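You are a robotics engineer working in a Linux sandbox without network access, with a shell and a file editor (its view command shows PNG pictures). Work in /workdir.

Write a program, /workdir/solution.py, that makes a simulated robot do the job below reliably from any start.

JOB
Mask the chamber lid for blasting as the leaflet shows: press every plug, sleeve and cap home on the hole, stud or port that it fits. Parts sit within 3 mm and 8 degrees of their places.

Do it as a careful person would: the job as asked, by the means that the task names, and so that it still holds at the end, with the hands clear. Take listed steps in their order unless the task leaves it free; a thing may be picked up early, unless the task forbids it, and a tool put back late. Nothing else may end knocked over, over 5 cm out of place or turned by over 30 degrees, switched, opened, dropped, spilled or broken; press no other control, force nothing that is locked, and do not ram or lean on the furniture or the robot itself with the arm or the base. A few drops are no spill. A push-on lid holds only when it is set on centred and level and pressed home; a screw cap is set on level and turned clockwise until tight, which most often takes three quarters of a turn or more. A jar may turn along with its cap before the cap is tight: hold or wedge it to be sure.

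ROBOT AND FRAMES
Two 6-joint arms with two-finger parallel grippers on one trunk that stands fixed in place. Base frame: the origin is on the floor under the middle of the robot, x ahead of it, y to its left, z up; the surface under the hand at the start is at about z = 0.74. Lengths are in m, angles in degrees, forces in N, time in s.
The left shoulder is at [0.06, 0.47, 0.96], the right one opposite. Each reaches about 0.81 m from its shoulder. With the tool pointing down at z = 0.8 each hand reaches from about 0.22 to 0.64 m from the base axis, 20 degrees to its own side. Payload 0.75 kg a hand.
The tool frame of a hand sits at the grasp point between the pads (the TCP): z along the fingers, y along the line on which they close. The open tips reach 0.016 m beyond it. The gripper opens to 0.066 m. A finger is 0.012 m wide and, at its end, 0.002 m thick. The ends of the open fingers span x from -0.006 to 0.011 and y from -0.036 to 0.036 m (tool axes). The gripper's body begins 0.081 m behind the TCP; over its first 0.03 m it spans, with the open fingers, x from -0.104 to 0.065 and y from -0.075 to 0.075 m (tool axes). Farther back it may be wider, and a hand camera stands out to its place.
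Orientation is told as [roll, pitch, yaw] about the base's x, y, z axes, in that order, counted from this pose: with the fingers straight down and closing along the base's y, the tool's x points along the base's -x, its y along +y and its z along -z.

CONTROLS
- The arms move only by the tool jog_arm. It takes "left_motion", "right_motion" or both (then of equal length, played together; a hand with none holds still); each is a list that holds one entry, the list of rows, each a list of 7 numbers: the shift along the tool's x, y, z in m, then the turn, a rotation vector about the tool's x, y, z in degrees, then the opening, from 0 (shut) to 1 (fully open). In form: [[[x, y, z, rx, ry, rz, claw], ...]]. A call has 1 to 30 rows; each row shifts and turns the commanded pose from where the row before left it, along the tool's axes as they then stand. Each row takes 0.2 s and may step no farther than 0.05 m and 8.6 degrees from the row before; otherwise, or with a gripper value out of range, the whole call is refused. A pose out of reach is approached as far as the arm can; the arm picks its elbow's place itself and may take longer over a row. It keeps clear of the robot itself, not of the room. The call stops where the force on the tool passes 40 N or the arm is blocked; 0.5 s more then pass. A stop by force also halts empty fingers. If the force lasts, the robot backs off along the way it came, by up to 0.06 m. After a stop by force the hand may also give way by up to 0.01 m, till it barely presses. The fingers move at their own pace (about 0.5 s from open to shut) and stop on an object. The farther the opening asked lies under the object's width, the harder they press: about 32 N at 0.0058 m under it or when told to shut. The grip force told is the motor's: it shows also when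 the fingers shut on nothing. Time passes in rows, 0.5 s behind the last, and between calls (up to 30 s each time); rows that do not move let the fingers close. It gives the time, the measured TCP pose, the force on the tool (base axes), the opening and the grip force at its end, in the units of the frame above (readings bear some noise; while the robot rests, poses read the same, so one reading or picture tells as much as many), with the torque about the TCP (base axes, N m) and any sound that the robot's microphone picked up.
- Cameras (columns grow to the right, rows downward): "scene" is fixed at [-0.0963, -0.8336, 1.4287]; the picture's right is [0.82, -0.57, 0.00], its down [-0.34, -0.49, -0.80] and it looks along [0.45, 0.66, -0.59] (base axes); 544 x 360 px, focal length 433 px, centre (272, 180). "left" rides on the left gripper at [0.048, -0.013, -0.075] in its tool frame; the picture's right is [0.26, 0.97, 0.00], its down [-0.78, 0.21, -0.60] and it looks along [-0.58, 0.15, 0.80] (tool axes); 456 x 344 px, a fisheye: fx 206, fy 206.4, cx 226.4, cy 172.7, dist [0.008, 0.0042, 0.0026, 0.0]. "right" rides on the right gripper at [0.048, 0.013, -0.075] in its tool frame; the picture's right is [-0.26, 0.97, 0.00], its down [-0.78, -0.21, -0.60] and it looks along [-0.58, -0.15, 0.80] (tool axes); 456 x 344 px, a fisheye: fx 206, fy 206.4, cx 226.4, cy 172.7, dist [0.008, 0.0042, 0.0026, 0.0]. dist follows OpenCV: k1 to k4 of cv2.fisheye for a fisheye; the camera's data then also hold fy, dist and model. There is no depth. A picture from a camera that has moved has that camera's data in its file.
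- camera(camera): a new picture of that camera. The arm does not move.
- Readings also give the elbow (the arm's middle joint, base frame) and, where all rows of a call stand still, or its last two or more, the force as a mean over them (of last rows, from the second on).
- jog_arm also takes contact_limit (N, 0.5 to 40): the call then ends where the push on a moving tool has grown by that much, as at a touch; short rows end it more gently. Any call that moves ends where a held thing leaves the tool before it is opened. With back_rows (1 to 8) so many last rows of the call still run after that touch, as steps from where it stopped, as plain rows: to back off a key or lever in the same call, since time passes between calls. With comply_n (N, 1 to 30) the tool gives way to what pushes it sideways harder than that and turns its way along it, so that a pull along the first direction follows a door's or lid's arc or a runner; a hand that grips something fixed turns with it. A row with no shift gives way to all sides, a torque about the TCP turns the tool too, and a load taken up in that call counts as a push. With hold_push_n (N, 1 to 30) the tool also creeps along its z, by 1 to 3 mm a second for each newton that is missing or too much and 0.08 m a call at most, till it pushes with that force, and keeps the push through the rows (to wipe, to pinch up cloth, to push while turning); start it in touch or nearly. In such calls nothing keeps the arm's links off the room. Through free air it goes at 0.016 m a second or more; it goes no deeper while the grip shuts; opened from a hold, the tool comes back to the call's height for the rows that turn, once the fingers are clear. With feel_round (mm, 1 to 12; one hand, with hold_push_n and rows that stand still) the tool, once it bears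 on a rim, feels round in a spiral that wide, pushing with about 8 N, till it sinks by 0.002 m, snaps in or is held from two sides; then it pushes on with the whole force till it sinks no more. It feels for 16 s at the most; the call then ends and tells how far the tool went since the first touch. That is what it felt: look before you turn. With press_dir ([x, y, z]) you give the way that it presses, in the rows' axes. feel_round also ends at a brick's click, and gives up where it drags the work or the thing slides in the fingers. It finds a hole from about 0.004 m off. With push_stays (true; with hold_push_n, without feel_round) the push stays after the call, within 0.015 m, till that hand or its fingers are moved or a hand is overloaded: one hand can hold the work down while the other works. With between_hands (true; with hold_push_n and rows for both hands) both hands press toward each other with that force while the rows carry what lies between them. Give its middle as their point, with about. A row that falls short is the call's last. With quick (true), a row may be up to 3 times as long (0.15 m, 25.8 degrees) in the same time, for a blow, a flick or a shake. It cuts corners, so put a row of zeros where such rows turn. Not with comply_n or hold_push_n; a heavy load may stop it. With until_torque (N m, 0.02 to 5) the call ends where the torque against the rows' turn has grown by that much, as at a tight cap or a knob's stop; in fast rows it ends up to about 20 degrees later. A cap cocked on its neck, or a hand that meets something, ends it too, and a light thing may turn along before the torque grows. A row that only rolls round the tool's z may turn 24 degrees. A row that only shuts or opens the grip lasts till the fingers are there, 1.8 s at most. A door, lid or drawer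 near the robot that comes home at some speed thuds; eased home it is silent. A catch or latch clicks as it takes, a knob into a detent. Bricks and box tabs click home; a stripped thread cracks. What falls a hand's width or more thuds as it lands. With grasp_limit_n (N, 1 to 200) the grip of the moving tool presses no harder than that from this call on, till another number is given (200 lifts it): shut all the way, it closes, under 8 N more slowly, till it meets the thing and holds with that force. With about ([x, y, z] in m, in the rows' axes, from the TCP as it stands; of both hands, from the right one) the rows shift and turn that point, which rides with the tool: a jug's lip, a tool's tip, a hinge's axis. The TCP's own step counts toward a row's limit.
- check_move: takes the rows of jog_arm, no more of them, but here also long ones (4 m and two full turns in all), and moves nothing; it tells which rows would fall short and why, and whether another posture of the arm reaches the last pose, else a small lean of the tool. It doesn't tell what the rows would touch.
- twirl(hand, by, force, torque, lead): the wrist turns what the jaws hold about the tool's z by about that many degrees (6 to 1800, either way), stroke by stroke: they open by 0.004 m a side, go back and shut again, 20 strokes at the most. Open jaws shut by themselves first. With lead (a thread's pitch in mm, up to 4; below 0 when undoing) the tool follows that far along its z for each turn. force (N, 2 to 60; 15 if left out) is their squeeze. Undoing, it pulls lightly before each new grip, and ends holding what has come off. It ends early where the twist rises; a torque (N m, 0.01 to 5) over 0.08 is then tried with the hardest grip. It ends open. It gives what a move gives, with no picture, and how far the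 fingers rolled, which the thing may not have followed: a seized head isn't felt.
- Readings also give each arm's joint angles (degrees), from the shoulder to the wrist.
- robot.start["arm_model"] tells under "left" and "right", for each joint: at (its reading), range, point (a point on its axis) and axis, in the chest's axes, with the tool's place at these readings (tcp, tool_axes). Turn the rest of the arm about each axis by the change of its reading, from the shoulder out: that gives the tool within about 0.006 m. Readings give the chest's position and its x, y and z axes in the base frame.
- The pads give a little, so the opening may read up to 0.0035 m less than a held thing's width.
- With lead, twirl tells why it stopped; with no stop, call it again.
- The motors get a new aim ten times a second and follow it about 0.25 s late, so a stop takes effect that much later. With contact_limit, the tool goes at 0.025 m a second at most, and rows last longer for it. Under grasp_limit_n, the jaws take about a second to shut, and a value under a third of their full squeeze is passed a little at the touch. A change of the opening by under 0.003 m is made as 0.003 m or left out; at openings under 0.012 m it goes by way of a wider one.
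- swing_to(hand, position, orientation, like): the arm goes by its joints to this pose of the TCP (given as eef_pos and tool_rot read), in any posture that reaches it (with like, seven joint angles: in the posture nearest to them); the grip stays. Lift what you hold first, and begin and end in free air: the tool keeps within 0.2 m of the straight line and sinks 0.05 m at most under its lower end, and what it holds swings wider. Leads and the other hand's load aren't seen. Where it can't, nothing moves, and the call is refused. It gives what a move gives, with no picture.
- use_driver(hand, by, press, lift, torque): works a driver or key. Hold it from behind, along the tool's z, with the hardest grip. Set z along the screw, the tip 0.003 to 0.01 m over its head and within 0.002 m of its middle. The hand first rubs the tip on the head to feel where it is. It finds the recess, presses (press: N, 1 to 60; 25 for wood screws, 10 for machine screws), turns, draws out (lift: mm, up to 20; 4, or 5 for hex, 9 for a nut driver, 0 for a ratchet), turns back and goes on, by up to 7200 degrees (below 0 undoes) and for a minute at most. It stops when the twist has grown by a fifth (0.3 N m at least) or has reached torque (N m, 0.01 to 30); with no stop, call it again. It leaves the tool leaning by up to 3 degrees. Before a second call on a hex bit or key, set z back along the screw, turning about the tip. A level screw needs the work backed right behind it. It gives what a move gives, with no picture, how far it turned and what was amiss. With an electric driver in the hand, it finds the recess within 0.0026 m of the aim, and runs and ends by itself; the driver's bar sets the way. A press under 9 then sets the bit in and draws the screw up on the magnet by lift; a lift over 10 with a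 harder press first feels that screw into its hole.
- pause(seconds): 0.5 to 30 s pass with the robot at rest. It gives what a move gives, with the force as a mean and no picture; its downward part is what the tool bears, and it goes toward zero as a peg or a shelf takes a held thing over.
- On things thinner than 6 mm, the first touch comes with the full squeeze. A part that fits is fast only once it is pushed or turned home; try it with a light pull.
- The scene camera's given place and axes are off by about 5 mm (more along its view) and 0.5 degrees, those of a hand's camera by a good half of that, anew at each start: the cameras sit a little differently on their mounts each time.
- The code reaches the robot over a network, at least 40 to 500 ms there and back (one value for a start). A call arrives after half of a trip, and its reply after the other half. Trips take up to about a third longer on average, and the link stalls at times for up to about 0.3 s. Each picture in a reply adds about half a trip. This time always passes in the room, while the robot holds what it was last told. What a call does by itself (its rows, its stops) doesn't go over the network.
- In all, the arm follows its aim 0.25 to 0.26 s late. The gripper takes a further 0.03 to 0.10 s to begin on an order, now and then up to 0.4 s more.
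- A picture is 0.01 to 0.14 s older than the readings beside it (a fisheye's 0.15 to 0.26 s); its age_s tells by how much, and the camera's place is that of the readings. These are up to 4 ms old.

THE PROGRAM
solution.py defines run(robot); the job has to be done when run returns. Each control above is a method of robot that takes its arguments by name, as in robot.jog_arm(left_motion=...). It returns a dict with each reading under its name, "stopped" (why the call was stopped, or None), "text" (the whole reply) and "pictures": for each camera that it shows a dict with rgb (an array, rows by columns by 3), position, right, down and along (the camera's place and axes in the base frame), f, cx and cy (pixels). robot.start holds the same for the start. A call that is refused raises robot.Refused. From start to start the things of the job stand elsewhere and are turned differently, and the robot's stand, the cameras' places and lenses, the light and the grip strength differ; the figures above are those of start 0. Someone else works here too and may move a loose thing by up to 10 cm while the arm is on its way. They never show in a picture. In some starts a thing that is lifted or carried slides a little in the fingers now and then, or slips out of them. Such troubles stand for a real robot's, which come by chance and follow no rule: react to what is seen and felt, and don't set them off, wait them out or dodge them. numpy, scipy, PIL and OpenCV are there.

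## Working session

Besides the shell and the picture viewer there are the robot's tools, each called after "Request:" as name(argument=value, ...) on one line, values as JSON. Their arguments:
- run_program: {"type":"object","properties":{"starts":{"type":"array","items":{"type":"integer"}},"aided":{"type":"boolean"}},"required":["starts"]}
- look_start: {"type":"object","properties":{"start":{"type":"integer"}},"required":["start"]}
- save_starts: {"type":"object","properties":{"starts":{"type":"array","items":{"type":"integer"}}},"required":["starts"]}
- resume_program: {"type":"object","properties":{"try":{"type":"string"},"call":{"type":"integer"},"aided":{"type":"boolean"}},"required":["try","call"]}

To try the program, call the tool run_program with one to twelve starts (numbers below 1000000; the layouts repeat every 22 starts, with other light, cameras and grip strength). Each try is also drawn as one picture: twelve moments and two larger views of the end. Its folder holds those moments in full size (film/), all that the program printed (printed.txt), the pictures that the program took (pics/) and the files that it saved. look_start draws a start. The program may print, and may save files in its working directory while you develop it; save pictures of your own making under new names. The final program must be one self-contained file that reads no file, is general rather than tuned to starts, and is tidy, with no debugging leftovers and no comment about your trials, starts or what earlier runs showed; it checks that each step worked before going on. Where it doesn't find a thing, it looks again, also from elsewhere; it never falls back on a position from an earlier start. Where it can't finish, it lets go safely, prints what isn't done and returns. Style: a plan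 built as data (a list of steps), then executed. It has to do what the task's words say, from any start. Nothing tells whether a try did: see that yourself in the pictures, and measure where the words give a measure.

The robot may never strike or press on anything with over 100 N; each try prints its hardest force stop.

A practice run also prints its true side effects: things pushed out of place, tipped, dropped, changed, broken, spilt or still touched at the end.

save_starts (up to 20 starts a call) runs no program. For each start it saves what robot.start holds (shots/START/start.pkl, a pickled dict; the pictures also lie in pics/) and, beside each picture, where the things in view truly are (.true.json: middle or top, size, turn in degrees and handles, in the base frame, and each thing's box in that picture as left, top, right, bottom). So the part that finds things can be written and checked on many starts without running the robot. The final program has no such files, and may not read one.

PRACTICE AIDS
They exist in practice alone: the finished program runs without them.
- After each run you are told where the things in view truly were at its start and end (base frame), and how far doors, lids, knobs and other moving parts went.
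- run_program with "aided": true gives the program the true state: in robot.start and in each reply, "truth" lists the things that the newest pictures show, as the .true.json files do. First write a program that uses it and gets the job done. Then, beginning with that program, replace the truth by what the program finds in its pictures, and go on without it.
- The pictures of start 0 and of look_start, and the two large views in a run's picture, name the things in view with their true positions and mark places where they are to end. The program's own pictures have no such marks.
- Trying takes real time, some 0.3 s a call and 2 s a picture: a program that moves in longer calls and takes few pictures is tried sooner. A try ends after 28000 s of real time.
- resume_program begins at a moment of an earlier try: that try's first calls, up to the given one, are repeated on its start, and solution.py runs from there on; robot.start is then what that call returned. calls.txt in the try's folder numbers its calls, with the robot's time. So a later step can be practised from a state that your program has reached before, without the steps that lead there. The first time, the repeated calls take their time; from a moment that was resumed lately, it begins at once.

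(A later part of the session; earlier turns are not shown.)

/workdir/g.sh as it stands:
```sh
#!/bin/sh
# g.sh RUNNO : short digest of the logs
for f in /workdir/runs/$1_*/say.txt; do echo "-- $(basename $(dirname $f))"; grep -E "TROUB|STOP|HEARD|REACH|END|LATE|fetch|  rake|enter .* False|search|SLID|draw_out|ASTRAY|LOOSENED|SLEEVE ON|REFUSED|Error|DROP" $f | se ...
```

Request:
run_program(starts=[254,258,259,263,264,276])

```text
start 254: the program ran to its end; ended at 3397 s after 1496 calls; force stops 1, the hardest at 42 N; side effects: none; picture: runs/032_start254/film.png
truly, at the start (base frame, m): small masking plug middle [0.587, 0.184, 0.747], turned -22.0 degrees; small masking plug middle [0.397, 0.033, 0.747], turned -56.0 degrees; small masking plug middle [0.26, 0.247, 0.747], turned 136.0 degrees; small masking plug middle [0.615, -0.139, 0.747], turned -120.0 degrees; large masking plug middle [0.346, -0.205, 0.749], turned -123.0 degrees; large masking plug middle [0.287, -0.441, 0.749], turned 22.0 degrees; large masking plug middle [0.477, -0.51, 0.749], turned 13.0 degrees; stud sleeve middle [0.268, -0.055, 0.747], turned 117.0 degrees; stud sleeve middle [0.561, -0.151, 0.747], turned -114.0 degrees; slot plug middle [0.434, -0.341, 0.749], turned 170.0 degrees; wide port cap middle [0.282, -0.128, 0.747], turned -42.0 degrees; wide port cap middle [0.294, -0.286, 0.747], turned -153.0 degrees; narrow port cap middle [0.274, 0.085, 0.747], turned 114.0 degrees; narrow port cap middle [0.482, -0.449, 0.747], turned -132.0 degrees; leaflet middle [0.664, -0.425, 0.873], turned -90.0 degrees
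truly, at the end (base frame, m): small masking plug middle [0.391, -0.036, 0.78], turned 91.0 degrees; small masking plug middle [0.499, -0.244, 0.78], turned -89.0 degrees; small masking plug middle [0.499, -0.036, 0.781], turned 90.0 degrees; small masking plug middle [0.391, -0.244, 0.78], turned -82.0 degrees; large masking plug middle [0.397, -0.088, 0.78], turned -179.0 degrees; large masking plug middle [0.397, -0.14, 0.78], turned 137.0 degrees; large masking plug middle [0.397, -0.192, 0.78], turned 25.0 degrees; stud sleeve middle [0.437, -0.084, 0.789], turned 155.0 degrees; stud sleeve middle [0.437, -0.196, 0.789], turned 37.0 degrees; slot plug middle [0.437, -0.14, 0.792], turned -90.0 degrees; wide port cap middle [0.483, -0.104, 0.806], turned 172.0 degrees; wide port cap middle [0.483, -0.176, 0.806], turned -172.0 degrees; narrow port cap middle [0.451, -0.029, 0.811], turned 31.0 degrees; narrow port cap middle [0.451, -0.251, 0.811], turned 164.0 degrees; leaflet middle [0.664, -0.425, 0.873], turned -90.0 degrees; pole rod middle [0.475, 0.743, 0.782], turned -90.0 degrees
The lid is masked.

start 258: the program ran to its end; ended at 5189 s after 2277 calls; force stops 0; side effects: none; picture: runs/032_start258/film.png
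truly, at the start (base frame, m): small masking plug middle [0.354, 0.177, 0.747], turned -31.0 degrees; small masking plug middle [0.536, -0.039, 0.747], turned -150.0 degrees; small masking plug middle [0.373, -0.119, 0.747], turned 171.0 degrees; small masking plug middle [0.292, -0.098, 0.747], turned 158.0 degrees; large masking plug middle [0.308, -0.507, 0.749], turned -151.0 degrees; large masking plug middle [0.452, -0.675, 0.749], turned -112.0 degrees; large masking plug middle [0.364, -0.403, 0.749], turned 95.0 degrees; stud sleeve middle [0.621, -0.287, 0.747], turned -66.0 degrees; stud sleeve middle [0.329, -0.014, 0.747], turned -123.0 degrees; slot plug middle [0.326, -0.317, 0.749], turned 63.0 degrees; wide port cap middle [0.36, -0.242, 0.747], turned 57.0 degrees; wide port cap middle [0.468, -0.54, 0.747], turned -166.0 degrees; narrow port cap middle [0.632, -0.205, 0.747], turned -102.0 degrees; narrow port cap middle [0.55, -0.428, 0.747], turned 141.0 degrees; leaflet middle [0.703, -0.542, 0.873], turned -91.0 degrees
truly, at the end (base frame, m): small masking plug middle [0.549, -0.344, 0.78], turned -64.0 degrees; small masking plug middle [0.441, -0.136, 0.78], turned 160.0 degrees; small masking plug middle [0.549, -0.136, 0.78], turned 72.0 degrees; small masking plug middle [0.441, -0.344, 0.78], turned -121.0 degrees; large masking plug middle [0.447, -0.292, 0.78], turned 69.0 degrees; large masking plug middle [0.447, -0.24, 0.78], turned 145.0 degrees; large masking plug middle [0.447, -0.188, 0.78], turned 101.0 degrees; stud sleeve middle [0.487, -0.296, 0.789], turned 172.0 degrees; stud sleeve middle [0.487, -0.184, 0.789], turned -105.0 degrees; slot plug middle [0.487, -0.24, 0.792], turned -90.0 degrees; wide port cap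 middle [0.533, -0.276, 0.806], turned -153.0 degrees; wide port cap middle [0.533, -0.204, 0.806], turned 125.0 degrees; narrow port cap middle [0.501, -0.129, 0.811], turned -60.0 degrees; narrow port cap middle [0.501, -0.351, 0.811], turned -23.0 degrees; pole rod middle [0.525, 0.487, 0.782], turned -90.0 degrees; pole rod middle [0.525, 0.539, 0.782], turned -90.0 degrees
The lid is masked.

start 259: the program ran to its end; ended at 3546 s after 1486 calls; force stops 0; side effects: none; picture: runs/032_start259/film.png
truly, at the start (base frame, m): small masking plug middle [0.425, 0.285, 0.747], turned 112.0 degrees; small masking plug middle [0.368, 0.303, 0.747], turned 97.0 degrees; small masking plug middle [0.341, 0.036, 0.747], turned 121.0 degrees; small masking plug middle [0.308, 0.215, 0.747], turned 132.0 degrees; large masking plug middle [0.281, -0.213, 0.749], turned -23.0 degrees; large masking plug middle [0.509, -0.355, 0.749], turned -11.0 degrees; large masking plug middle [0.402, -0.383, 0.749], turned 22.0 degrees; stud sleeve middle [0.558, 0.202, 0.747], turned 110.0 degrees; stud sleeve middle [0.298, -0.129, 0.747], turned -174.0 degrees; slot plug middle [0.309, -0.035, 0.749], turned -37.0 degrees; wide port cap middle [0.505, 0.117, 0.747], turned -5.0 degrees; wide port cap middle [0.289, -0.477, 0.747], turned 120.0 degrees; narrow port cap middle [0.401, 0.136, 0.747], turned 70.0 degrees; narrow port cap middle [0.436, -0.295, 0.747], turned -92.0 degrees; leaflet middle [0.66, -0.334, 0.873], turned -90.0 degrees
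truly, at the end (base frame, m): small masking plug middle [0.391, 0.014, 0.781], turned -145.0 degrees; small masking plug middle [0.499, -0.194, 0.78], turned 163.0 degrees; small masking plug middle [0.391, -0.194, 0.78], turned 46.0 degrees; small masking plug middle [0.499, 0.014, 0.78], turned 112.0 degrees; large masking plug middle [0.397, -0.09, 0.78], turned 161.0 degrees; large masking plug middle [0.397, -0.142, 0.78], turned -170.0 degrees; large masking plug middle [0.397, -0.038, 0.78], turned 9.0 degrees; stud sleeve middle [0.437, -0.146, 0.789], turned -116.0 degrees; stud sleeve middle [0.437, -0.034, 0.789], turned -58.0 degrees; slot plug middle [0.437, -0.09, 0.792], turned 89.0 degrees; wide port cap middle [0.483, -0.126, 0.806], turned 54.0 degrees; wide port cap middle [0.483, -0.054, 0.806], turned 91.0 degrees; narrow port cap middle [0.451, 0.021, 0.811], turned 135.0 degrees; narrow port cap middle [0.451, -0.201, 0.811], turned -100.0 degrees; leaflet middle [0.66, -0.334, 0.873], turned -90.0 degrees
The lid is masked.

start 263: the program ran to its end; ended at 3925 s after 1894 calls; force stops 0; side effects: none; picture: runs/032_start263/film.png
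truly, at the start (base frame, m): small masking plug middle [0.531, 0.076, 0.747], turned -41.0 degrees; small masking plug middle [0.401, 0.022, 0.747], turned -142.0 degrees; small masking plug middle [0.551, 0.16, 0.747], turned 106.0 degrees; small masking plug middle [0.47, 0.157, 0.747], turned 30.0 degrees; large masking plug middle [0.325, -0.128, 0.749], turned 58.0 degrees; large masking plug middle [0.411, -0.393, 0.749], turned -129.0 degrees; large masking plug middle [0.458, -0.48, 0.749], turned 128.0 degrees; stud sleeve middle [0.577, -0.105, 0.747], turned 29.0 degrees; stud sleeve middle [0.268, 0.201, 0.747], turned 24.0 degrees; slot plug middle [0.286, -0.51, 0.749], turned -16.0 degrees; wide port cap middle [0.476, 0.304, 0.747], turned -102.0 degrees; wide port cap middle [0.4, -0.334, 0.747], turned -176.0 degrees; narrow port cap middle [0.283, 0.13, 0.747], turned -155.0 degrees; narrow port cap middle [0.29, -0.231, 0.747], turned -110.0 degrees; leaflet middle [0.668, -0.393, 0.873], turned -90.0 degrees
truly, at the end (base frame, m): small masking plug middle [0.391, -0.244, 0.78], turned -59.0 degrees; small masking plug middle [0.499, -0.244, 0.78], turned 75.0 degrees; small masking plug middle [0.391, -0.036, 0.78], turned 68.0 degrees; small masking plug middle [0.498, -0.036, 0.781], turned 147.0 degrees; large masking plug middle [0.397, -0.088, 0.78], turned 163.0 degrees; large masking plug middle [0.397, -0.192, 0.78], turned -42.0 degrees; large masking plug middle [0.397, -0.14, 0.78], turned 136.0 degrees; stud sleeve middle [0.437, -0.196, 0.789], turned -57.0 degrees; stud sleeve middle [0.437, -0.084, 0.789], turned 146.0 degrees; slot plug middle [0.437, -0.14, 0.792], turned -90.0 degrees; wide port cap middle [0.483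, -0.104, 0.806], turned 149.0 degrees; wide port cap middle [0.483, -0.176, 0.806], turned -97.0 degrees; narrow port cap middle [0.451, -0.029, 0.811], turned 33.0 degrees; narrow port cap middle [0.451, -0.251, 0.811], turned -119.0 degrees; pole rod middle [0.475, 0.587, 0.782], turned -90.0 degrees; pole rod middle [0.475, 0.639, 0.782], turned -90.0 degrees
The lid is masked.

start 264: the program ran to its end; ended at 4044 s after 1658 calls; force stops 0; side effects: none; picture: runs/032_start264/film.png
truly, at the start (base frame, m): small masking plug middle [0.26, 0.234, 0.747], turned -28.0 degrees; small masking plug middle [0.539, -0.086, 0.747], turned 98.0 degrees; small masking plug middle [0.468, 0.143, 0.747], turned 161.0 degrees; large masking plug middle [0.269, -0.126, 0.749], turned 148.0 degrees; large masking plug middle [0.348, -0.503, 0.749], turned -94.0 degrees; large masking plug middle [0.487, -0.315, 0.749], turned 50.0 degrees; stud sleeve middle [0.552, -0.138, 0.747], turned 26.0 degrees; stud sleeve middle [0.329, 0.235, 0.747], turned -11.0 degrees; slot plug middle [0.299, -0.388, 0.749], turned 166.0 degrees; wide port cap middle [0.612, -0.038, 0.747], turned -178.0 degrees; wide port cap middle [0.309, -0.231, 0.747], turned 69.0 degrees; narrow port cap middle [0.317, 0.355, 0.747], turned 40.0 degrees; narrow port cap middle [0.428, -0.403, 0.747], turned -36.0 degrees
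truly, at the end (base frame, m): small masking plug middle [0.499, -0.036, 0.78], turned 109.0 degrees; small masking plug middle [0.391, -0.036, 0.78], turned 94.0 degrees; small masking plug middle [0.391, -0.244, 0.78], turned -82.0 degrees; small masking plug middle [0.499, -0.244, 0.78], turned -177.0 degrees; large masking plug middle [0.397, -0.14, 0.78], turned 127.0 degrees; large masking plug middle [0.397, -0.088, 0.78], turned -78.0 degrees; large masking plug middle [0.397, -0.192, 0.78], turned 114.0 degrees; stud sleeve middle [0.437, -0.196, 0.789], turned -45.0 degrees; stud sleeve middle [0.437, -0.084, 0.789], turned 163.0 degrees; slot plug middle [0.437, -0.14, 0.792], turned 90.0 degrees; wide port cap middle [0.483, -0.176, 0.806], turned -39.0 degrees; wide port cap middle [0.483, -0.104, 0.806], turned -55.0 degrees; narrow port cap middle [0.451, -0.251, 0.811], turned -58.0 degrees; narrow port cap middle [0.451, -0.029, 0.811], turned -149.0 degrees; pole rod middle [0.475, 0.587, 0.782], turned -90.0 degrees; pole rod middle [0.475, 0.639, 0.782], turned -90.0 degrees
The lid is masked.

start 276: the program ran to its end; ended at 3654 s after 1658 calls; force stops 0; side effects: mk narrow1 on the floor; picture: runs/032_start276/film.png
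truly, at the start (base frame, m): small masking plug middle [0.587, 0.184, 0.747], turned -22.0 degrees; small masking plug middle [0.397, 0.033, 0.747], turned -56.0 degrees; small masking plug middle [0.26, 0.247, 0.747], turned 136.0 degrees; small masking plug middle [0.615, -0.139, 0.747], turned -120.0 degrees; large masking plug middle [0.346, -0.205, 0.749], turned -123.0 degrees; large masking plug middle [0.287, -0.441, 0.749], turned 22.0 degrees; large masking plug middle [0.477, -0.51, 0.749], turned 13.0 degrees; stud sleeve middle [0.268, -0.055, 0.747], turned 117.0 degrees; stud sleeve middle [0.561, -0.151, 0.747], turned -114.0 degrees; slot plug middle [0.434, -0.341, 0.749], turned 170.0 degrees; wide port cap middle [0.282, -0.128, 0.747], turned -42.0 degrees; wide port cap middle [0.294, -0.286, 0.747], turned -153.0 degrees; narrow port cap middle [0.274, 0.085, 0.747], turned 114.0 degrees; narrow port cap middle [0.482, -0.449, 0.747], turned -132.0 degrees; leaflet middle [0.664, -0.425, 0.873], turned -90.0 degrees
truly, at the end (base frame, m): small masking plug middle [0.391, -0.036, 0.78], turned 90.0 degrees; small masking plug middle [0.499, -0.244, 0.78], turned -116.0 degrees; small masking plug middle [0.499, -0.036, 0.781], turned 88.0 degrees; small masking plug middle [0.391, -0.244, 0.78], turned 66.0 degrees; large masking plug middle [0.397, -0.192, 0.78], turned -41.0 degrees; large masking plug middle [0.397, -0.088, 0.78], turned -102.0 degrees; large masking plug middle [0.397, -0.14, 0.78], turned 147.0 degrees; stud sleeve middle [0.437, -0.196, 0.789], turned -66.0 degrees; stud sleeve middle [0.437, -0.084, 0.789], turned 166.0 degrees; slot plug middle [0.437, -0.14, 0.792], turned 90.0 degrees; wide port cap middle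 [0.483, -0.104, 0.807], turned -152.0 degrees; wide port cap middle [0.483, -0.176, 0.806], turned -32.0 degrees; narrow port cap middle [0.451, -0.029, 0.811], turned 71.0 degrees; filament middle [0.39, 0.549, 0.756], turned -90.0 degrees; pole rod middle [0.475, 0.587, 0.782], turned -90.0 degrees; pole rod middle [0.475, 0.639, 0.782], turned -90.0 degrees
Not masked: right slanted port
```

```bash
cd /workdir && ./g.sh 032 2200; tail -60 runs/032_start276/say.txt | cut -c1-160
```

```text
-- 032_start254
 DROP 314 blue; ! 316 insert a large plug slipped out; fetch 318 blue [-11.6, -78.4]; draw_out 326; LOOSENED 379; DROP 480 white; ! 482 insert a sleeve slipped out; search 482; SLEEVE ON LID 548 8 [[117.7, -10.8], [-21.0, 50.0]]; fetch 548 white [-21.0, 50.0]; draw_out 559; LOOSENED 616; DROP 710 white; ! 712 insert a sleeve slipped out; search 712; SLEEVE ON LID 770 8 [[3.0, -69.0]]; fetch 770 white [3.0, -69.0]; draw_out 780; LOOSENED 843; DROP 930 orange; ! 932 insert a slot plug slipped out; search 932; fetch 934 orange [-24.1, -1.3]; draw_out 943; enter 985 False [-1.7, -0.1, 13.2] tilt 0 F [1, 1, -2]; enter 1005 False [-1.3, -2.6, 16.1] tilt 1 F [0, 0, -3]; LOOSENED 1042; DROP 1162 red; ! 1164 insert a wide cap slipped out; search 1164; fetch 1168 red [40.1, -79.4]; draw_out 1178; LOOSENED 1234; DROP 1355 yellow; ! 1357 insert a narrow cap slipped out; search 1357; fetch 1359 yellow [-31.3, -69.5]; ! 1362 fetch a narrow cap is not as it was seen; fetch 1364 yellow [-31.6, -77.5]; draw_out 1372; fetch 1383 yellow [-160.1, 48.3]; ! 1385 fetch a narrow cap lies the other way up; LOOSENED 1430; STOPPED 1442 press;END 1496 t 3397.1 cpu 187 MB 770 unfilled [];

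-- 032_start258
 DROP 104 green; ! 106 insert a small plug slipped out; search 107; fetch 109 green [29.3, 96.7]; draw_out 121; LOOSENED 198; REACH 214 take right hand out of reach, approached as far as the arm can: row 15 (row 15: the arm would meet the robot's body; short by 0.004 m and 0.0 deg; ! 215 take the hand did not get there; REACH 283 take right hand out of reach, approached as far as the arm can: row 1 (row 1: the arm would meet the robot's body; short by 0.004 m and 1.0 degre; ! 284 take the hand did not get there; fetch 284 green [-202.2, 141.2]; DROP 396 green; ! 398 insert a small plug slipped out; fetch 400 green [-67.6, -65.4]; draw_out 408; LOOSENED 453; DROP 571 blue; ! 573 insert a large plug slipped out; search 575; fetch 579 blue [-62.3, 20.1]; ! 581 fetch a large plug is not as it was seen; fetch 583 blue [-61.9, 20.4]; ! 585 fetch a large plug is not as it was seen; search 587; fetch 589 blue [-62.4, 19.5]; draw_out 598; LOOSENED 655; DROP 730 blue; ! 732 insert a large plug slipped out; fetch 734 blue [-29.1, -37.6]; ! 736 fetch a large plug is not as it was seen; fetch 738 blue [-51.7, -37.9]; draw_out 748; LOOSENED 802; DROP 907 white; ! 909 insert a sleeve slipped out; search 909; SLEEVE ON LID 969 8 [[127.4, -48.9], [-13.0, 34.0]]; fetch 969 white [-13.0, 34.0]; draw_out 979; LOOSENED 1025; DROP 1118 white; ! 1120 insert a sleeve slipped out; search 1120; SLEEVE ON LID 1179 8 [[-36.0, -34.0]]; fetch 1179 white [-36.0, -34.0]; ! 1189 take the jaws missed a sleeve; search 1192; SLEEVE ON LID 1247 8 [[-46.0, -40.0]]; fetch 1247 white [-46.0, -40.0]; draw_out 1258; enter 1322 False [-3.1, -3.4, 30.8] tilt 3 F [0, 4, -3]; enter 1341 False [-0.9, -2.8, 29.4] tilt 1 F [-3, 6, -2]; LOOSENED 1364; DROP 1454 orange; ! 1456 insert a slot plug slipped out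; search 1456; fetch 1458 orange [-26.4, 0.1]; draw_out 1467; LOOSENED 1528; DROP 1601 red; ! 1603 insert a wide cap slipped out; search 1603; fetch 1605 red [-28.0, 30.1]; draw_out 1613; LOOSENED 1650; ! 1714 take a wide cap lies the other way up; fetch 1714 red [-143.0, 92.1]; DROP 1760 red; ! 1762 insert a wide cap slipped out; search 1762; fetch 1764 red [6.0, 0.6]; ! 1767 fetch a wide cap is not as it was

-- 032_start259
 DROP 65 green; ! 67 insert a small plug slipped out; fetch 70 green [21.0, 74.2]; draw_out 84; ! 98 take a small plug is not as it was seen; LOOSENED 138; DROP 347 blue; ! 349 insert a large plug slipped out; DROP 473 white; ! 475 insert a sleeve slipped out; search 477; SLEEVE ON LID 536 8 [[113.5, 291.7], [-43.0, 16.0]]; fetch 536 white [-43.0, 16.0]; draw_out 546; LOOSENED 580; DROP 672 white; ! 674 insert a sleeve slipped out; search 674; SLEEVE ON LID 732 8 [[-37.0, -25.0]]; fetch 732 white [-37.0, -25.0]; draw_out 743; LOOSENED 794; ! 860 take a slot plug is not as it was seen; DROP 871 orange; ! 873 insert a slot plug slipped out; search 873; fetch 875 orange [-30.1, 19.0]; ! 877 fetch a slot plug is not as it was seen; fetch 879 orange [-31.2, 16.7]; draw_out 889; fetch 900 orange [-142.9, 82.6]; LOOSENED 981; DROP 1056 red; ! 1058 insert a wide cap slipped out; search 1058; fetch 1060 red [7.6, 21.3]; ! 1062 fetch a wide cap lies the other way up; fetch 1062 red [7.9, 21.7]; draw_out 1071; fetch 1082 red [-148.3, 91.1]; LOOSENED 1142; DROP 1235 red; ! 1237 insert a wide cap slipped out; search 1237; fetch 1239 red [37.8, -80.1]; ! 1241 fetch a wide cap lies the other way up; fetch 1241 red [37.8, -78.9]; draw_out 1251; fetch 1262 red [-150.0, 85.5]; LOOSENED 1322; DROP 1433 yellow; ! 1435 insert a narrow cap slipped out;END 1486 t 3545.8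 cpu 187 MB 569 unfilled [];

-- 032_start263
 ASTRAY 12 survey [-0.0, 0.4, 1.1, -0.5, -0.3, 0.5]; DROP 81 green; ! 83 insert a small plug slipped out; ! 100 take a small plug is not as it was seen; DROP 225 green; ! 227 insert a small plug slipped out; search 227; fetch 229 green [-46.4, -75.4]; draw_out 239; LOOSENED 284; DROP 342 blue; ! 344 insert a large plug slipped out; fetch 346 blue [-63.1, 18.7]; draw_out 354; LOOSENED 393; DROP 467 blue; ! 469 insert a large plug slipped out; fetch 471 blue [-31.2, 66.3]; draw_out 482; LOOSENED 544; ! 655 check_ends a sleeve is not as it was seen; DROP 708 white; ! 710 insert a sleeve slipped out; search 710; SLEEVE ON LID 768 8 [[135.5, 36.5], [-62.0, 27.0]]; fetch 768 white [-62.0, 27.0]; draw_out 776; LOOSENED 851; fetch 920 white [135.5, 36.5]; DROP 970 white; ! 972 insert a sleeve slipped out; search 972; SLEEVE ON LID 1031 8 [[-36.0, -44.0]]; fetch 1031 white [-36.0, -44.0]; draw_out 1041; LOOSENED 1095; DROP 1183 orange; ! 1185 insert a slot plug slipped out; search 1185; fetch 1187 orange [-27.7, 34.3]; draw_out 1195; LOOSENED 1249; DROP 1321 red; ! 1323 insert a wide cap slipped out; search 1323; fetch 1325 red [58.6, 3.6]; ! 1327 fetch a wide cap lies the other way up; fetch 1327 red [59.1, 3.6]; draw_out 1338; LOOSENED 1391; fetch 1456 red [-161.2, 50.2]; DROP 1499 red; ! 1501 insert a wide cap slipped out; search 1501; fetch 1503 red [12.7, -9.7]; draw_out 1512; LOOSENED 1559; DROP 1674 yellow; ! 1676 insert a narrow cap slipped out; fetch 1678 yellow [35.3, -97.3]; ! 1680 fetch a narrow cap is not as it was seen; search 1682; fetch 1684 yellow [35.4, -94.0]; ! 1686 fetch a narrow cap is not as it was seen; search 1688; fetch 1692 yellow [35.7, -95.2]; draw_out 1700; LOOSENED 1772;END 1894 t 3925.4 cpu 242 MB 734 unfilled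 [];

-- 032_start264
 DROP 141 green; ! 143 insert a small plug slipped out; fetch 145 green [67.6, -92.2]; ! 147 fetch a small plug is not as it was seen; fetch 149 green [63.1, -112.9]; draw_out 157; LOOSENED 208; fetch 291 green [93.8, 54.0]; DROP 408 blue; ! 410 insert a large plug slipped out; fetch 412 blue [-48.8, 25.4]; ! 414 fetch a large plug is not as it was seen; fetch 416 blue [-55.4, 25.9]; draw_out 425; fetch 436 blue [-166.0, 113.8]; LOOSENED 483; DROP 648 white; ! 650 insert a sleeve slipped out; search 650; SLEEVE ON LID 717 8 [[106.4, 3.1], [-24.0, 42.0]]; fetch 717 white [-24.0, 42.0]; draw_out 728; LOOSENED 790; DROP 886 white; ! 888 insert a sleeve slipped out; search 888; SLEEVE ON LID 957 8 [[-40.0, -38.0]]; fetch 957 white [-40.0, -38.0]; draw_out 965; enter 1025 False [-3.1, -1.6, 28.4] tilt 1 F [0, 4, -2]; LOOSENED 1055; fetch 1120 orange [-145.1, -248.9]; DROP 1163 orange; ! 1165 insert a slot plug slipped out; search 1165; fetch 1167 orange [-4.6, 19.8]; draw_out 1175; LOOSENED 1227; fetch 1319 red [166.7, 103.7]; DROP 1350 red; ! 1352 insert a wide cap slipped out; search 1352; fetch 1354 red [39.6, -0.0]; draw_out 1363; LOOSENED 1421; DROP 1496 yellow; ! 1498 insert a narrow cap slipped out; search 1498; ! 1504 take a narrow cap is not as it was seen; ! 1554 take a narrow cap is not as it was seen; fetch 1557 yellow [-87.8, 53.4]; ! 1565 take the hand did not get down to a narrow cap; fetch 1566 yellow [-87.8, 53.3]; ! 1588 take a narrow cap lies the other way up; fetch 1588 yellow [-169.5, 126.4];END 1658 t 4044.3 cpu 272 MB 763 unfilled [];

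-- 032_start276
 fetch 223 green [170.6, -0.0]; REACH 237 take right hand out of reach, approached as far as the arm can: row 3 (row 3: joint 2 at its end (1 is at the shoulder); short by 0.004 m and 1.0; DROP 298 blue; ! 300 insert a large plug slipped out; ! 304 take a large plug is not as it was seen; search 304; fetch 415 blue [-80.2, -103.3]; DROP 445 blue; ! 447 insert a large plug slipped out; search 447; fetch 449 blue [-48.4, -67.0]; ! 451 fetch a large plug is not as it was seen; fetch 453 blue [-47.0, -61.9]; ! 455 fetch a large plug is not as it was seen; fetch 457 blue [-44.3, -64.7]; ! 459 fetch a large plug is not as it was seen; fetch 461 blue [-46.7, -62.3]; ! 463 fetch a large plug is not as it was seen; ! 467 take a large plug is not as it was seen; fetch 469 blue [-47.3, -61.9]; ! 471 fetch a large plug is not as it was seen; ! 475 take a large plug is not as it was seen; fetch 477 blue [-47.4, -62.3]; ! 479 fetch a large plug is not as it was seen; fetch 481 blue [-46.5, -65.3]; ! 483 fetch a large plug is not as it was seen; fetch 485 blue [-47.2, -61.9]; ! 487 fetch a large plug is not as it was seen; ! 491 take a large plug is not as it was seen; fetch 493 blue [-47.4, -62.1]; ! 495 fetch a large plug is not as it was seen; ! 499 take a large plug is not as it was seen; LOOSENED 501; DROP 595 white; ! 597 insert a sleeve slipped out; search 597; SLEEVE ON LID 663 8 [[116.0, -10.2], [-58.0, 30.0]]; fetch 663 white [-58.0, 30.0]; draw_out 672; enter 736 False [-3.1, 1.2, 27.3] tilt 1 F [0, 0, -2]; LOOSENED 770; DROP 859 white; ! 861 insert a sleeve slipped out; search 861; SLEEVE ON LID 930 8 [[48.0, -70.0]]; fetch 930 white [48.0, -70.0]; draw_out 939; LOOSENED 989; DROP 1079 orange; ! 1081 insert a slot plug slipped out; search 1081; fetch 1083 orange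 [-17.9, -11.2]; ! 1085 fetch a slot plug is not as it was seen; fetch 1087 orange [-18.1, -10.3]; draw_out 1096; fetch 1107 orange [43.3, -210.9]; LOOSENED 1174; DROP 1356 yellow; HEARD 1358 insert heard: thud, thud; ! 1358 insert a narrow cap slipped out; search 1360; fetch 1388 yellow [215.6, -545.3]; ! 1390 fetch a narrow cap is not as it was seen; search 1392; ! 1435 search a narrow cap is nowhere to be

  held 1574 0.92 tip [0.1, -0.1, 0.4] turn [0.2, 1.1, 0.2]
  held 1576 0.97 tip [-0.1, -0.3, 0.6] turn [0.4, 0.9, 0.6]
  lined 1579 [-0.5, -0.2, 13.1] tilt 0 F [1, -1, -1] lean 56 lid [-0.0, 0.0, 0.0]
    bear 1581 6 0.0 [-0.1, 0.5, 7.2] tilt 0 F [1, -2, 5]
  enter 1582 True [0.1, 0.1, 4.8] tilt 0 F [3, 6, 9]
    bear 1583 9 0.0 [0.3, 0.3, 4.6] tilt 1 F [0, 1, 9]
    bear 1584 13 0.0 [0.0, 0.7, 3.5] tilt 1 F [0, -1, 11]
    bear 1585 16 0.0 [0.3, 0.8, 2.3] tilt 0 F [-3, -2, 11]
    bear 1586 14 1.0 [0.4, 0.7, 0.7] tilt 1 F [-1, -5, 9]
  press 1586 SNAP [0.4, 0.7, 0.7] tilt 1 F [-1, -5, 9]
  LOOSENED 1590
  thumb 1590
  standing 1592 [0.89, 0.88, 0.82]
    bear 1601 10 0.0 [0.1, -0.1, -0.2] [-1, -1, 10]
  press 1601 NO SNAP top [0.0, 0.6, 0.6] F [-1, -1, 10]
    bear 1602 16 0.0 [0.0, -0.0, 0.0] [2, 2, 13]
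    bear 1603 21 0.0 [0.0, -0.1, -0.1] [0, 0, 19]
    bear 1604 25 0.0 [0.1, 0.0, -0.2] [0, 0, 24]
    bear 1605 28 0.0 [-0.0, 0.0, 0.0] [-2, -1, 28]
    bear 1606 22 1.0 [-0.0, 0.1, 0.1] [1, 1, 20]
    bear 1607 30 0.0 [0.1, -0.1, -0.1] [0, -1, 25]
    bear 1608 33 0.0 [-0.1, -0.0, -0.0] [0, 0, 32]
  press 1608 NO SNAP top [0.1, 0.5, 0.4] F [0, 0, 32]
  thumb 1611
  standing 1613 [0.83, 0.8, 0.77]
    bear 1616 10 0.0 [-0.3, 0.5, -0.3] [0, 0, 11]
  press 1616 NO SNAP top [-0.2, 0.1, 1.2] F [0, 0, 11]
    bear 1617 16 0.0 [0.4, 0.2, -0.6] [1, -1, 14]
    bear 1618 21 0.0 [0.6, -0.1, -0.3] [3, 2, 18]
    bear 1619 25 0.0 [0.1, -0.1, -0.1] [-1, -1, 22]
    bear 1620 28 0.0 [-0.0, -0.0, -0.0] [1, 1, 24]
    bear 1621 22 1.0 [-0.1, 0.2, 0.1] [0, 0, 17]
    bear 1622 30 0.0 [0.1, -0.2, -0.1] [0, 0, 26]
    bear 1623 33 0.0 [0.1, 0.1, -0.1] [2, 1, 29]
  press 1623 NO SNAP top [1.0, 0.3, 0.1] F [2, 1, 29]
  thumb 1626
    bear 1632 10 0.0 [0.1, -0.1, -0.3] [0, 1, 12]
  press 1632 NO SNAP top [-0.5, 0.1, 0.4] F [0, 1, 12]
    bear 1633 16 0.0 [0.0, 0.0, 0.0] [-1, 0, 14]
    bear 1634 21 0.0 [0.1, 0.1, 0.0] [1, 0, 20]
    bear 1635 25 0.0 [-0.0, -0.1, -0.0] [-1, -1, 23]
    bear 1636 28 0.0 [0.1, -0.0, -0.1] [1, 1, 29]
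    bear 1637 22 1.0 [-0.2, 0.1, 0.1] [0, 0, 20]
    bear 1638 30 0.0 [0.2, -0.1, -0.1] [2, 2, 25]
    bear 1639 33 0.0 [-0.0, 0.0, -0.1] [0, 0, 29]
  press 1639 NO SNAP top [-0.4, -0.0, 0.2] F [0, 0, 29]
  thumb 1642
  standing 1644 [0.86, 0.87, 0.86]
    bear 1647 10 0.0 [0.0, -0.0, -0.2] [3, 0, 10]
  press 1647 NO SNAP top [-0.4, -0.1, 0.6] F [3, 0, 11]
    bear 1648 16 0.0 [0.1, -0.1, -0.1] [-1, -1, 15]
    bear 1649 21 0.0 [0.1, -0.1, -0.0] [-3, 0, 19]
    bear 1650 25 0.0 [-0.1, 0.2, -0.1] [2, -1, 23]
    bear 1651 28 0.0 [0.1, -0.1, 0.0] [-1, 0, 26]
    bear 1652 22 1.0 [-0.1, 0.0, 0.0] [2, 0, 20]
    bear 1653 30 0.0 [0.2, -0.0, -0.1] [0, 2, 30]
    bear 1654 33 0.0 [-0.1, -0.0, -0.0] [0, -1, 31]
  press 1654 NO SNAP top [-0.1, -0.2, 0.4] F [0, -1, 31]
== right slanted port 1657 t 3650.1
END 1658 t 3654.2 cpu 272 MB 903 unfilled ['right slanted port']
```

```bash
cd /workdir && cat t50.py && awk '/DROP 445/,/LOOSENED 501/' runs/032_start276/say.txt | cut -c1-150 | head -70; python t50.py runs/032_start276 -48,-56,8 449 451 453 455 457 459 461 463
```

```text
# crops round a lid point: t50.py RUN x,y,z n...
from dev import *
run='runs/'+sys.argv[1]; L=pickle.load(open(run+'/log.pkl','rb')); c=np.array(eval(sys.argv[2]))*MM; ims=[]
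for n in map(int,sys.argv[3:]):
    while L[n-1]['kind']!='cam': n+=1
    l=L[n-1]
    if l['pic']['rgb'].ndim<3: l['pic']['rgb']=cv2.imdecode(l['pic']['rgb'],1)
    p=pic_of(l); w=world_at(run,n); P=apply(w.lid,c)
    uv=[outl(p,q.kind,q.pose,3) for q in w.parts if np.linalg.norm(q.middle-P)<.06]
    im=crop(p,P,*((75,2) if not __import__("os").environ.get("Z") else (36,4)),[np.vstack(uv)] if uv else None); cv2.putText(im,str(n),(5,20),0,.7,(0,255,255),2); ims.append(im)
grid_of(ims,min(5,len(ims)))
  DROP 445 blue
  !! TROUBLE 447 insert a large plug slipped out
  recover 447
  review 447
   now [0, 0, 2, 1, 2, 2]
  search 447
  stray 449 blue [224. 254.] [([-48.4, -67.0], 47.2, 94, False, None)]
 fetch 449 blue [-48.4, -67.0]
  !! TROUBLE 451 fetch a large plug is not as it was seen
  recover 451
  review 451
  stray 453 blue [225. 107.] [([-47.0, -61.9], 50.8, 180, False, None)]
   now [0, 1, 2, 1, 2, 2]
 fetch 453 blue [-47.0, -61.9]
  !! TROUBLE 455 fetch a large plug is not as it was seen
  recover 455
  review 455
  stray 457 blue [226. 115.] [([-44.3, -64.7], 46.3, 95, False, None)]
   now [0, 1, 2, 1, 2, 2]
 fetch 457 blue [-44.3, -64.7]
  !! TROUBLE 459 fetch a large plug is not as it was seen
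  recover 459
  review 459
  stray 461 blue [220. 111.] [([-46.7, -62.3], 51.1, 179, False, None)]
   now [0, 1, 2, 1, 2, 2]
 fetch 461 blue [-46.7, -62.3]
  !! TROUBLE 463 fetch a large plug is not as it was seen
  recover 463
  review 463
  stray 465 blue [225. 115.] [([-43.2, -63.6], 45.4, 96, False, None)]
   now [0, 1, 2, 1, 2, 2]
 route 465 [-43.2, -63.6] 4.8 ['r b-105 l9 w26>bench', 'r b-55 l40 w26>seat'] 1s
  !! TROUBLE 467 take a large plug is not as it was seen
  recover 467
  review 467
  stray 469 blue [221. 107.] [([-47.3, -61.9], 50.7, 180, False, None)]
   now [0, 1, 2, 1, 2, 2]
 route 469 [-47.3, -61.9] inf [] 1s
 fetch 469 blue [-47.3, -61.9]
  !! TROUBLE 471 fetch a large plug is not as it was seen
  recover 471
  review 471
  stray 473 blue [224. 116.] [([-43.5, -61.1], 46.0, 96, False, None)]
   now [0, 1, 2, 1, 2, 2]
 route 473 [-43.5, -61.1] 3.5 ['r b-55 l40 w26>seat'] 0s
  !! TROUBLE 475 take a large plug is not as it was seen
  recover 475
  review 475
  stray 477 blue [224. 109.] [([-47.4, -62.3], 51.1, 180, False, None)]
   now [0, 1, 2, 1, 2, 2]
 route 477 [-47.4, -62.3] inf [] 1s
 fetch 477 blue [-47.4, -62.3]
  !! TROUBLE 479 fetch a large plug is not as it was seen
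  recover 479
  review 479
  stray 481 blue [225. 114.] [([-46.5, -65.3], 46.9, 95, False, None)]
   now [0, 1, 2, 1, 2, 2]
 route 481 [-46.5, -65.3] 4.9 ['r b55 l41 w26>seat'] 0s
 fetch 481 blue [-46.5, -65.3]
  !! TROUBLE 483 fetch a large plug is not as it was seen
  recover 483
  review 483
  stray 485 blue [222. 109.] [([-47.2, -61.9], 51.5, 179, False, None)]
   now [0, 1, 2, 1, 2, 2]
 route 485 [-47.2, -61.9] inf [] 1s
 fetch 485 blue [-47.2, -61.9]
  !! TROUBLE 487 fetch a large plug is not as it was seen
  recover 487
  review 487
  stray 489 blue [223. 114.] [([-43.6, -63.8], 45.7, 96, False, None)]Traceback (most recent call last):
  File "/workdir/t50.py", line 3, in <module>
    run='runs/'+sys.argv[1]; L=pickle.load(open(run+'/log.pkl','rb')); c=np.array(eval(sys.argv[2]))*MM; ims=[]
                                           ~~~~^^^^^^^^^^^^^^^^^^^^^
FileNotFoundError: [Errno 2] No such file or directory: 'runs/runs/032_start276/log.pkl'
```

```bash
cd /workdir && Z=1 python t50.py 032_start276 -48,-56,8 449 451 453 455 457 459 461 463
```

```text
(no output)
```

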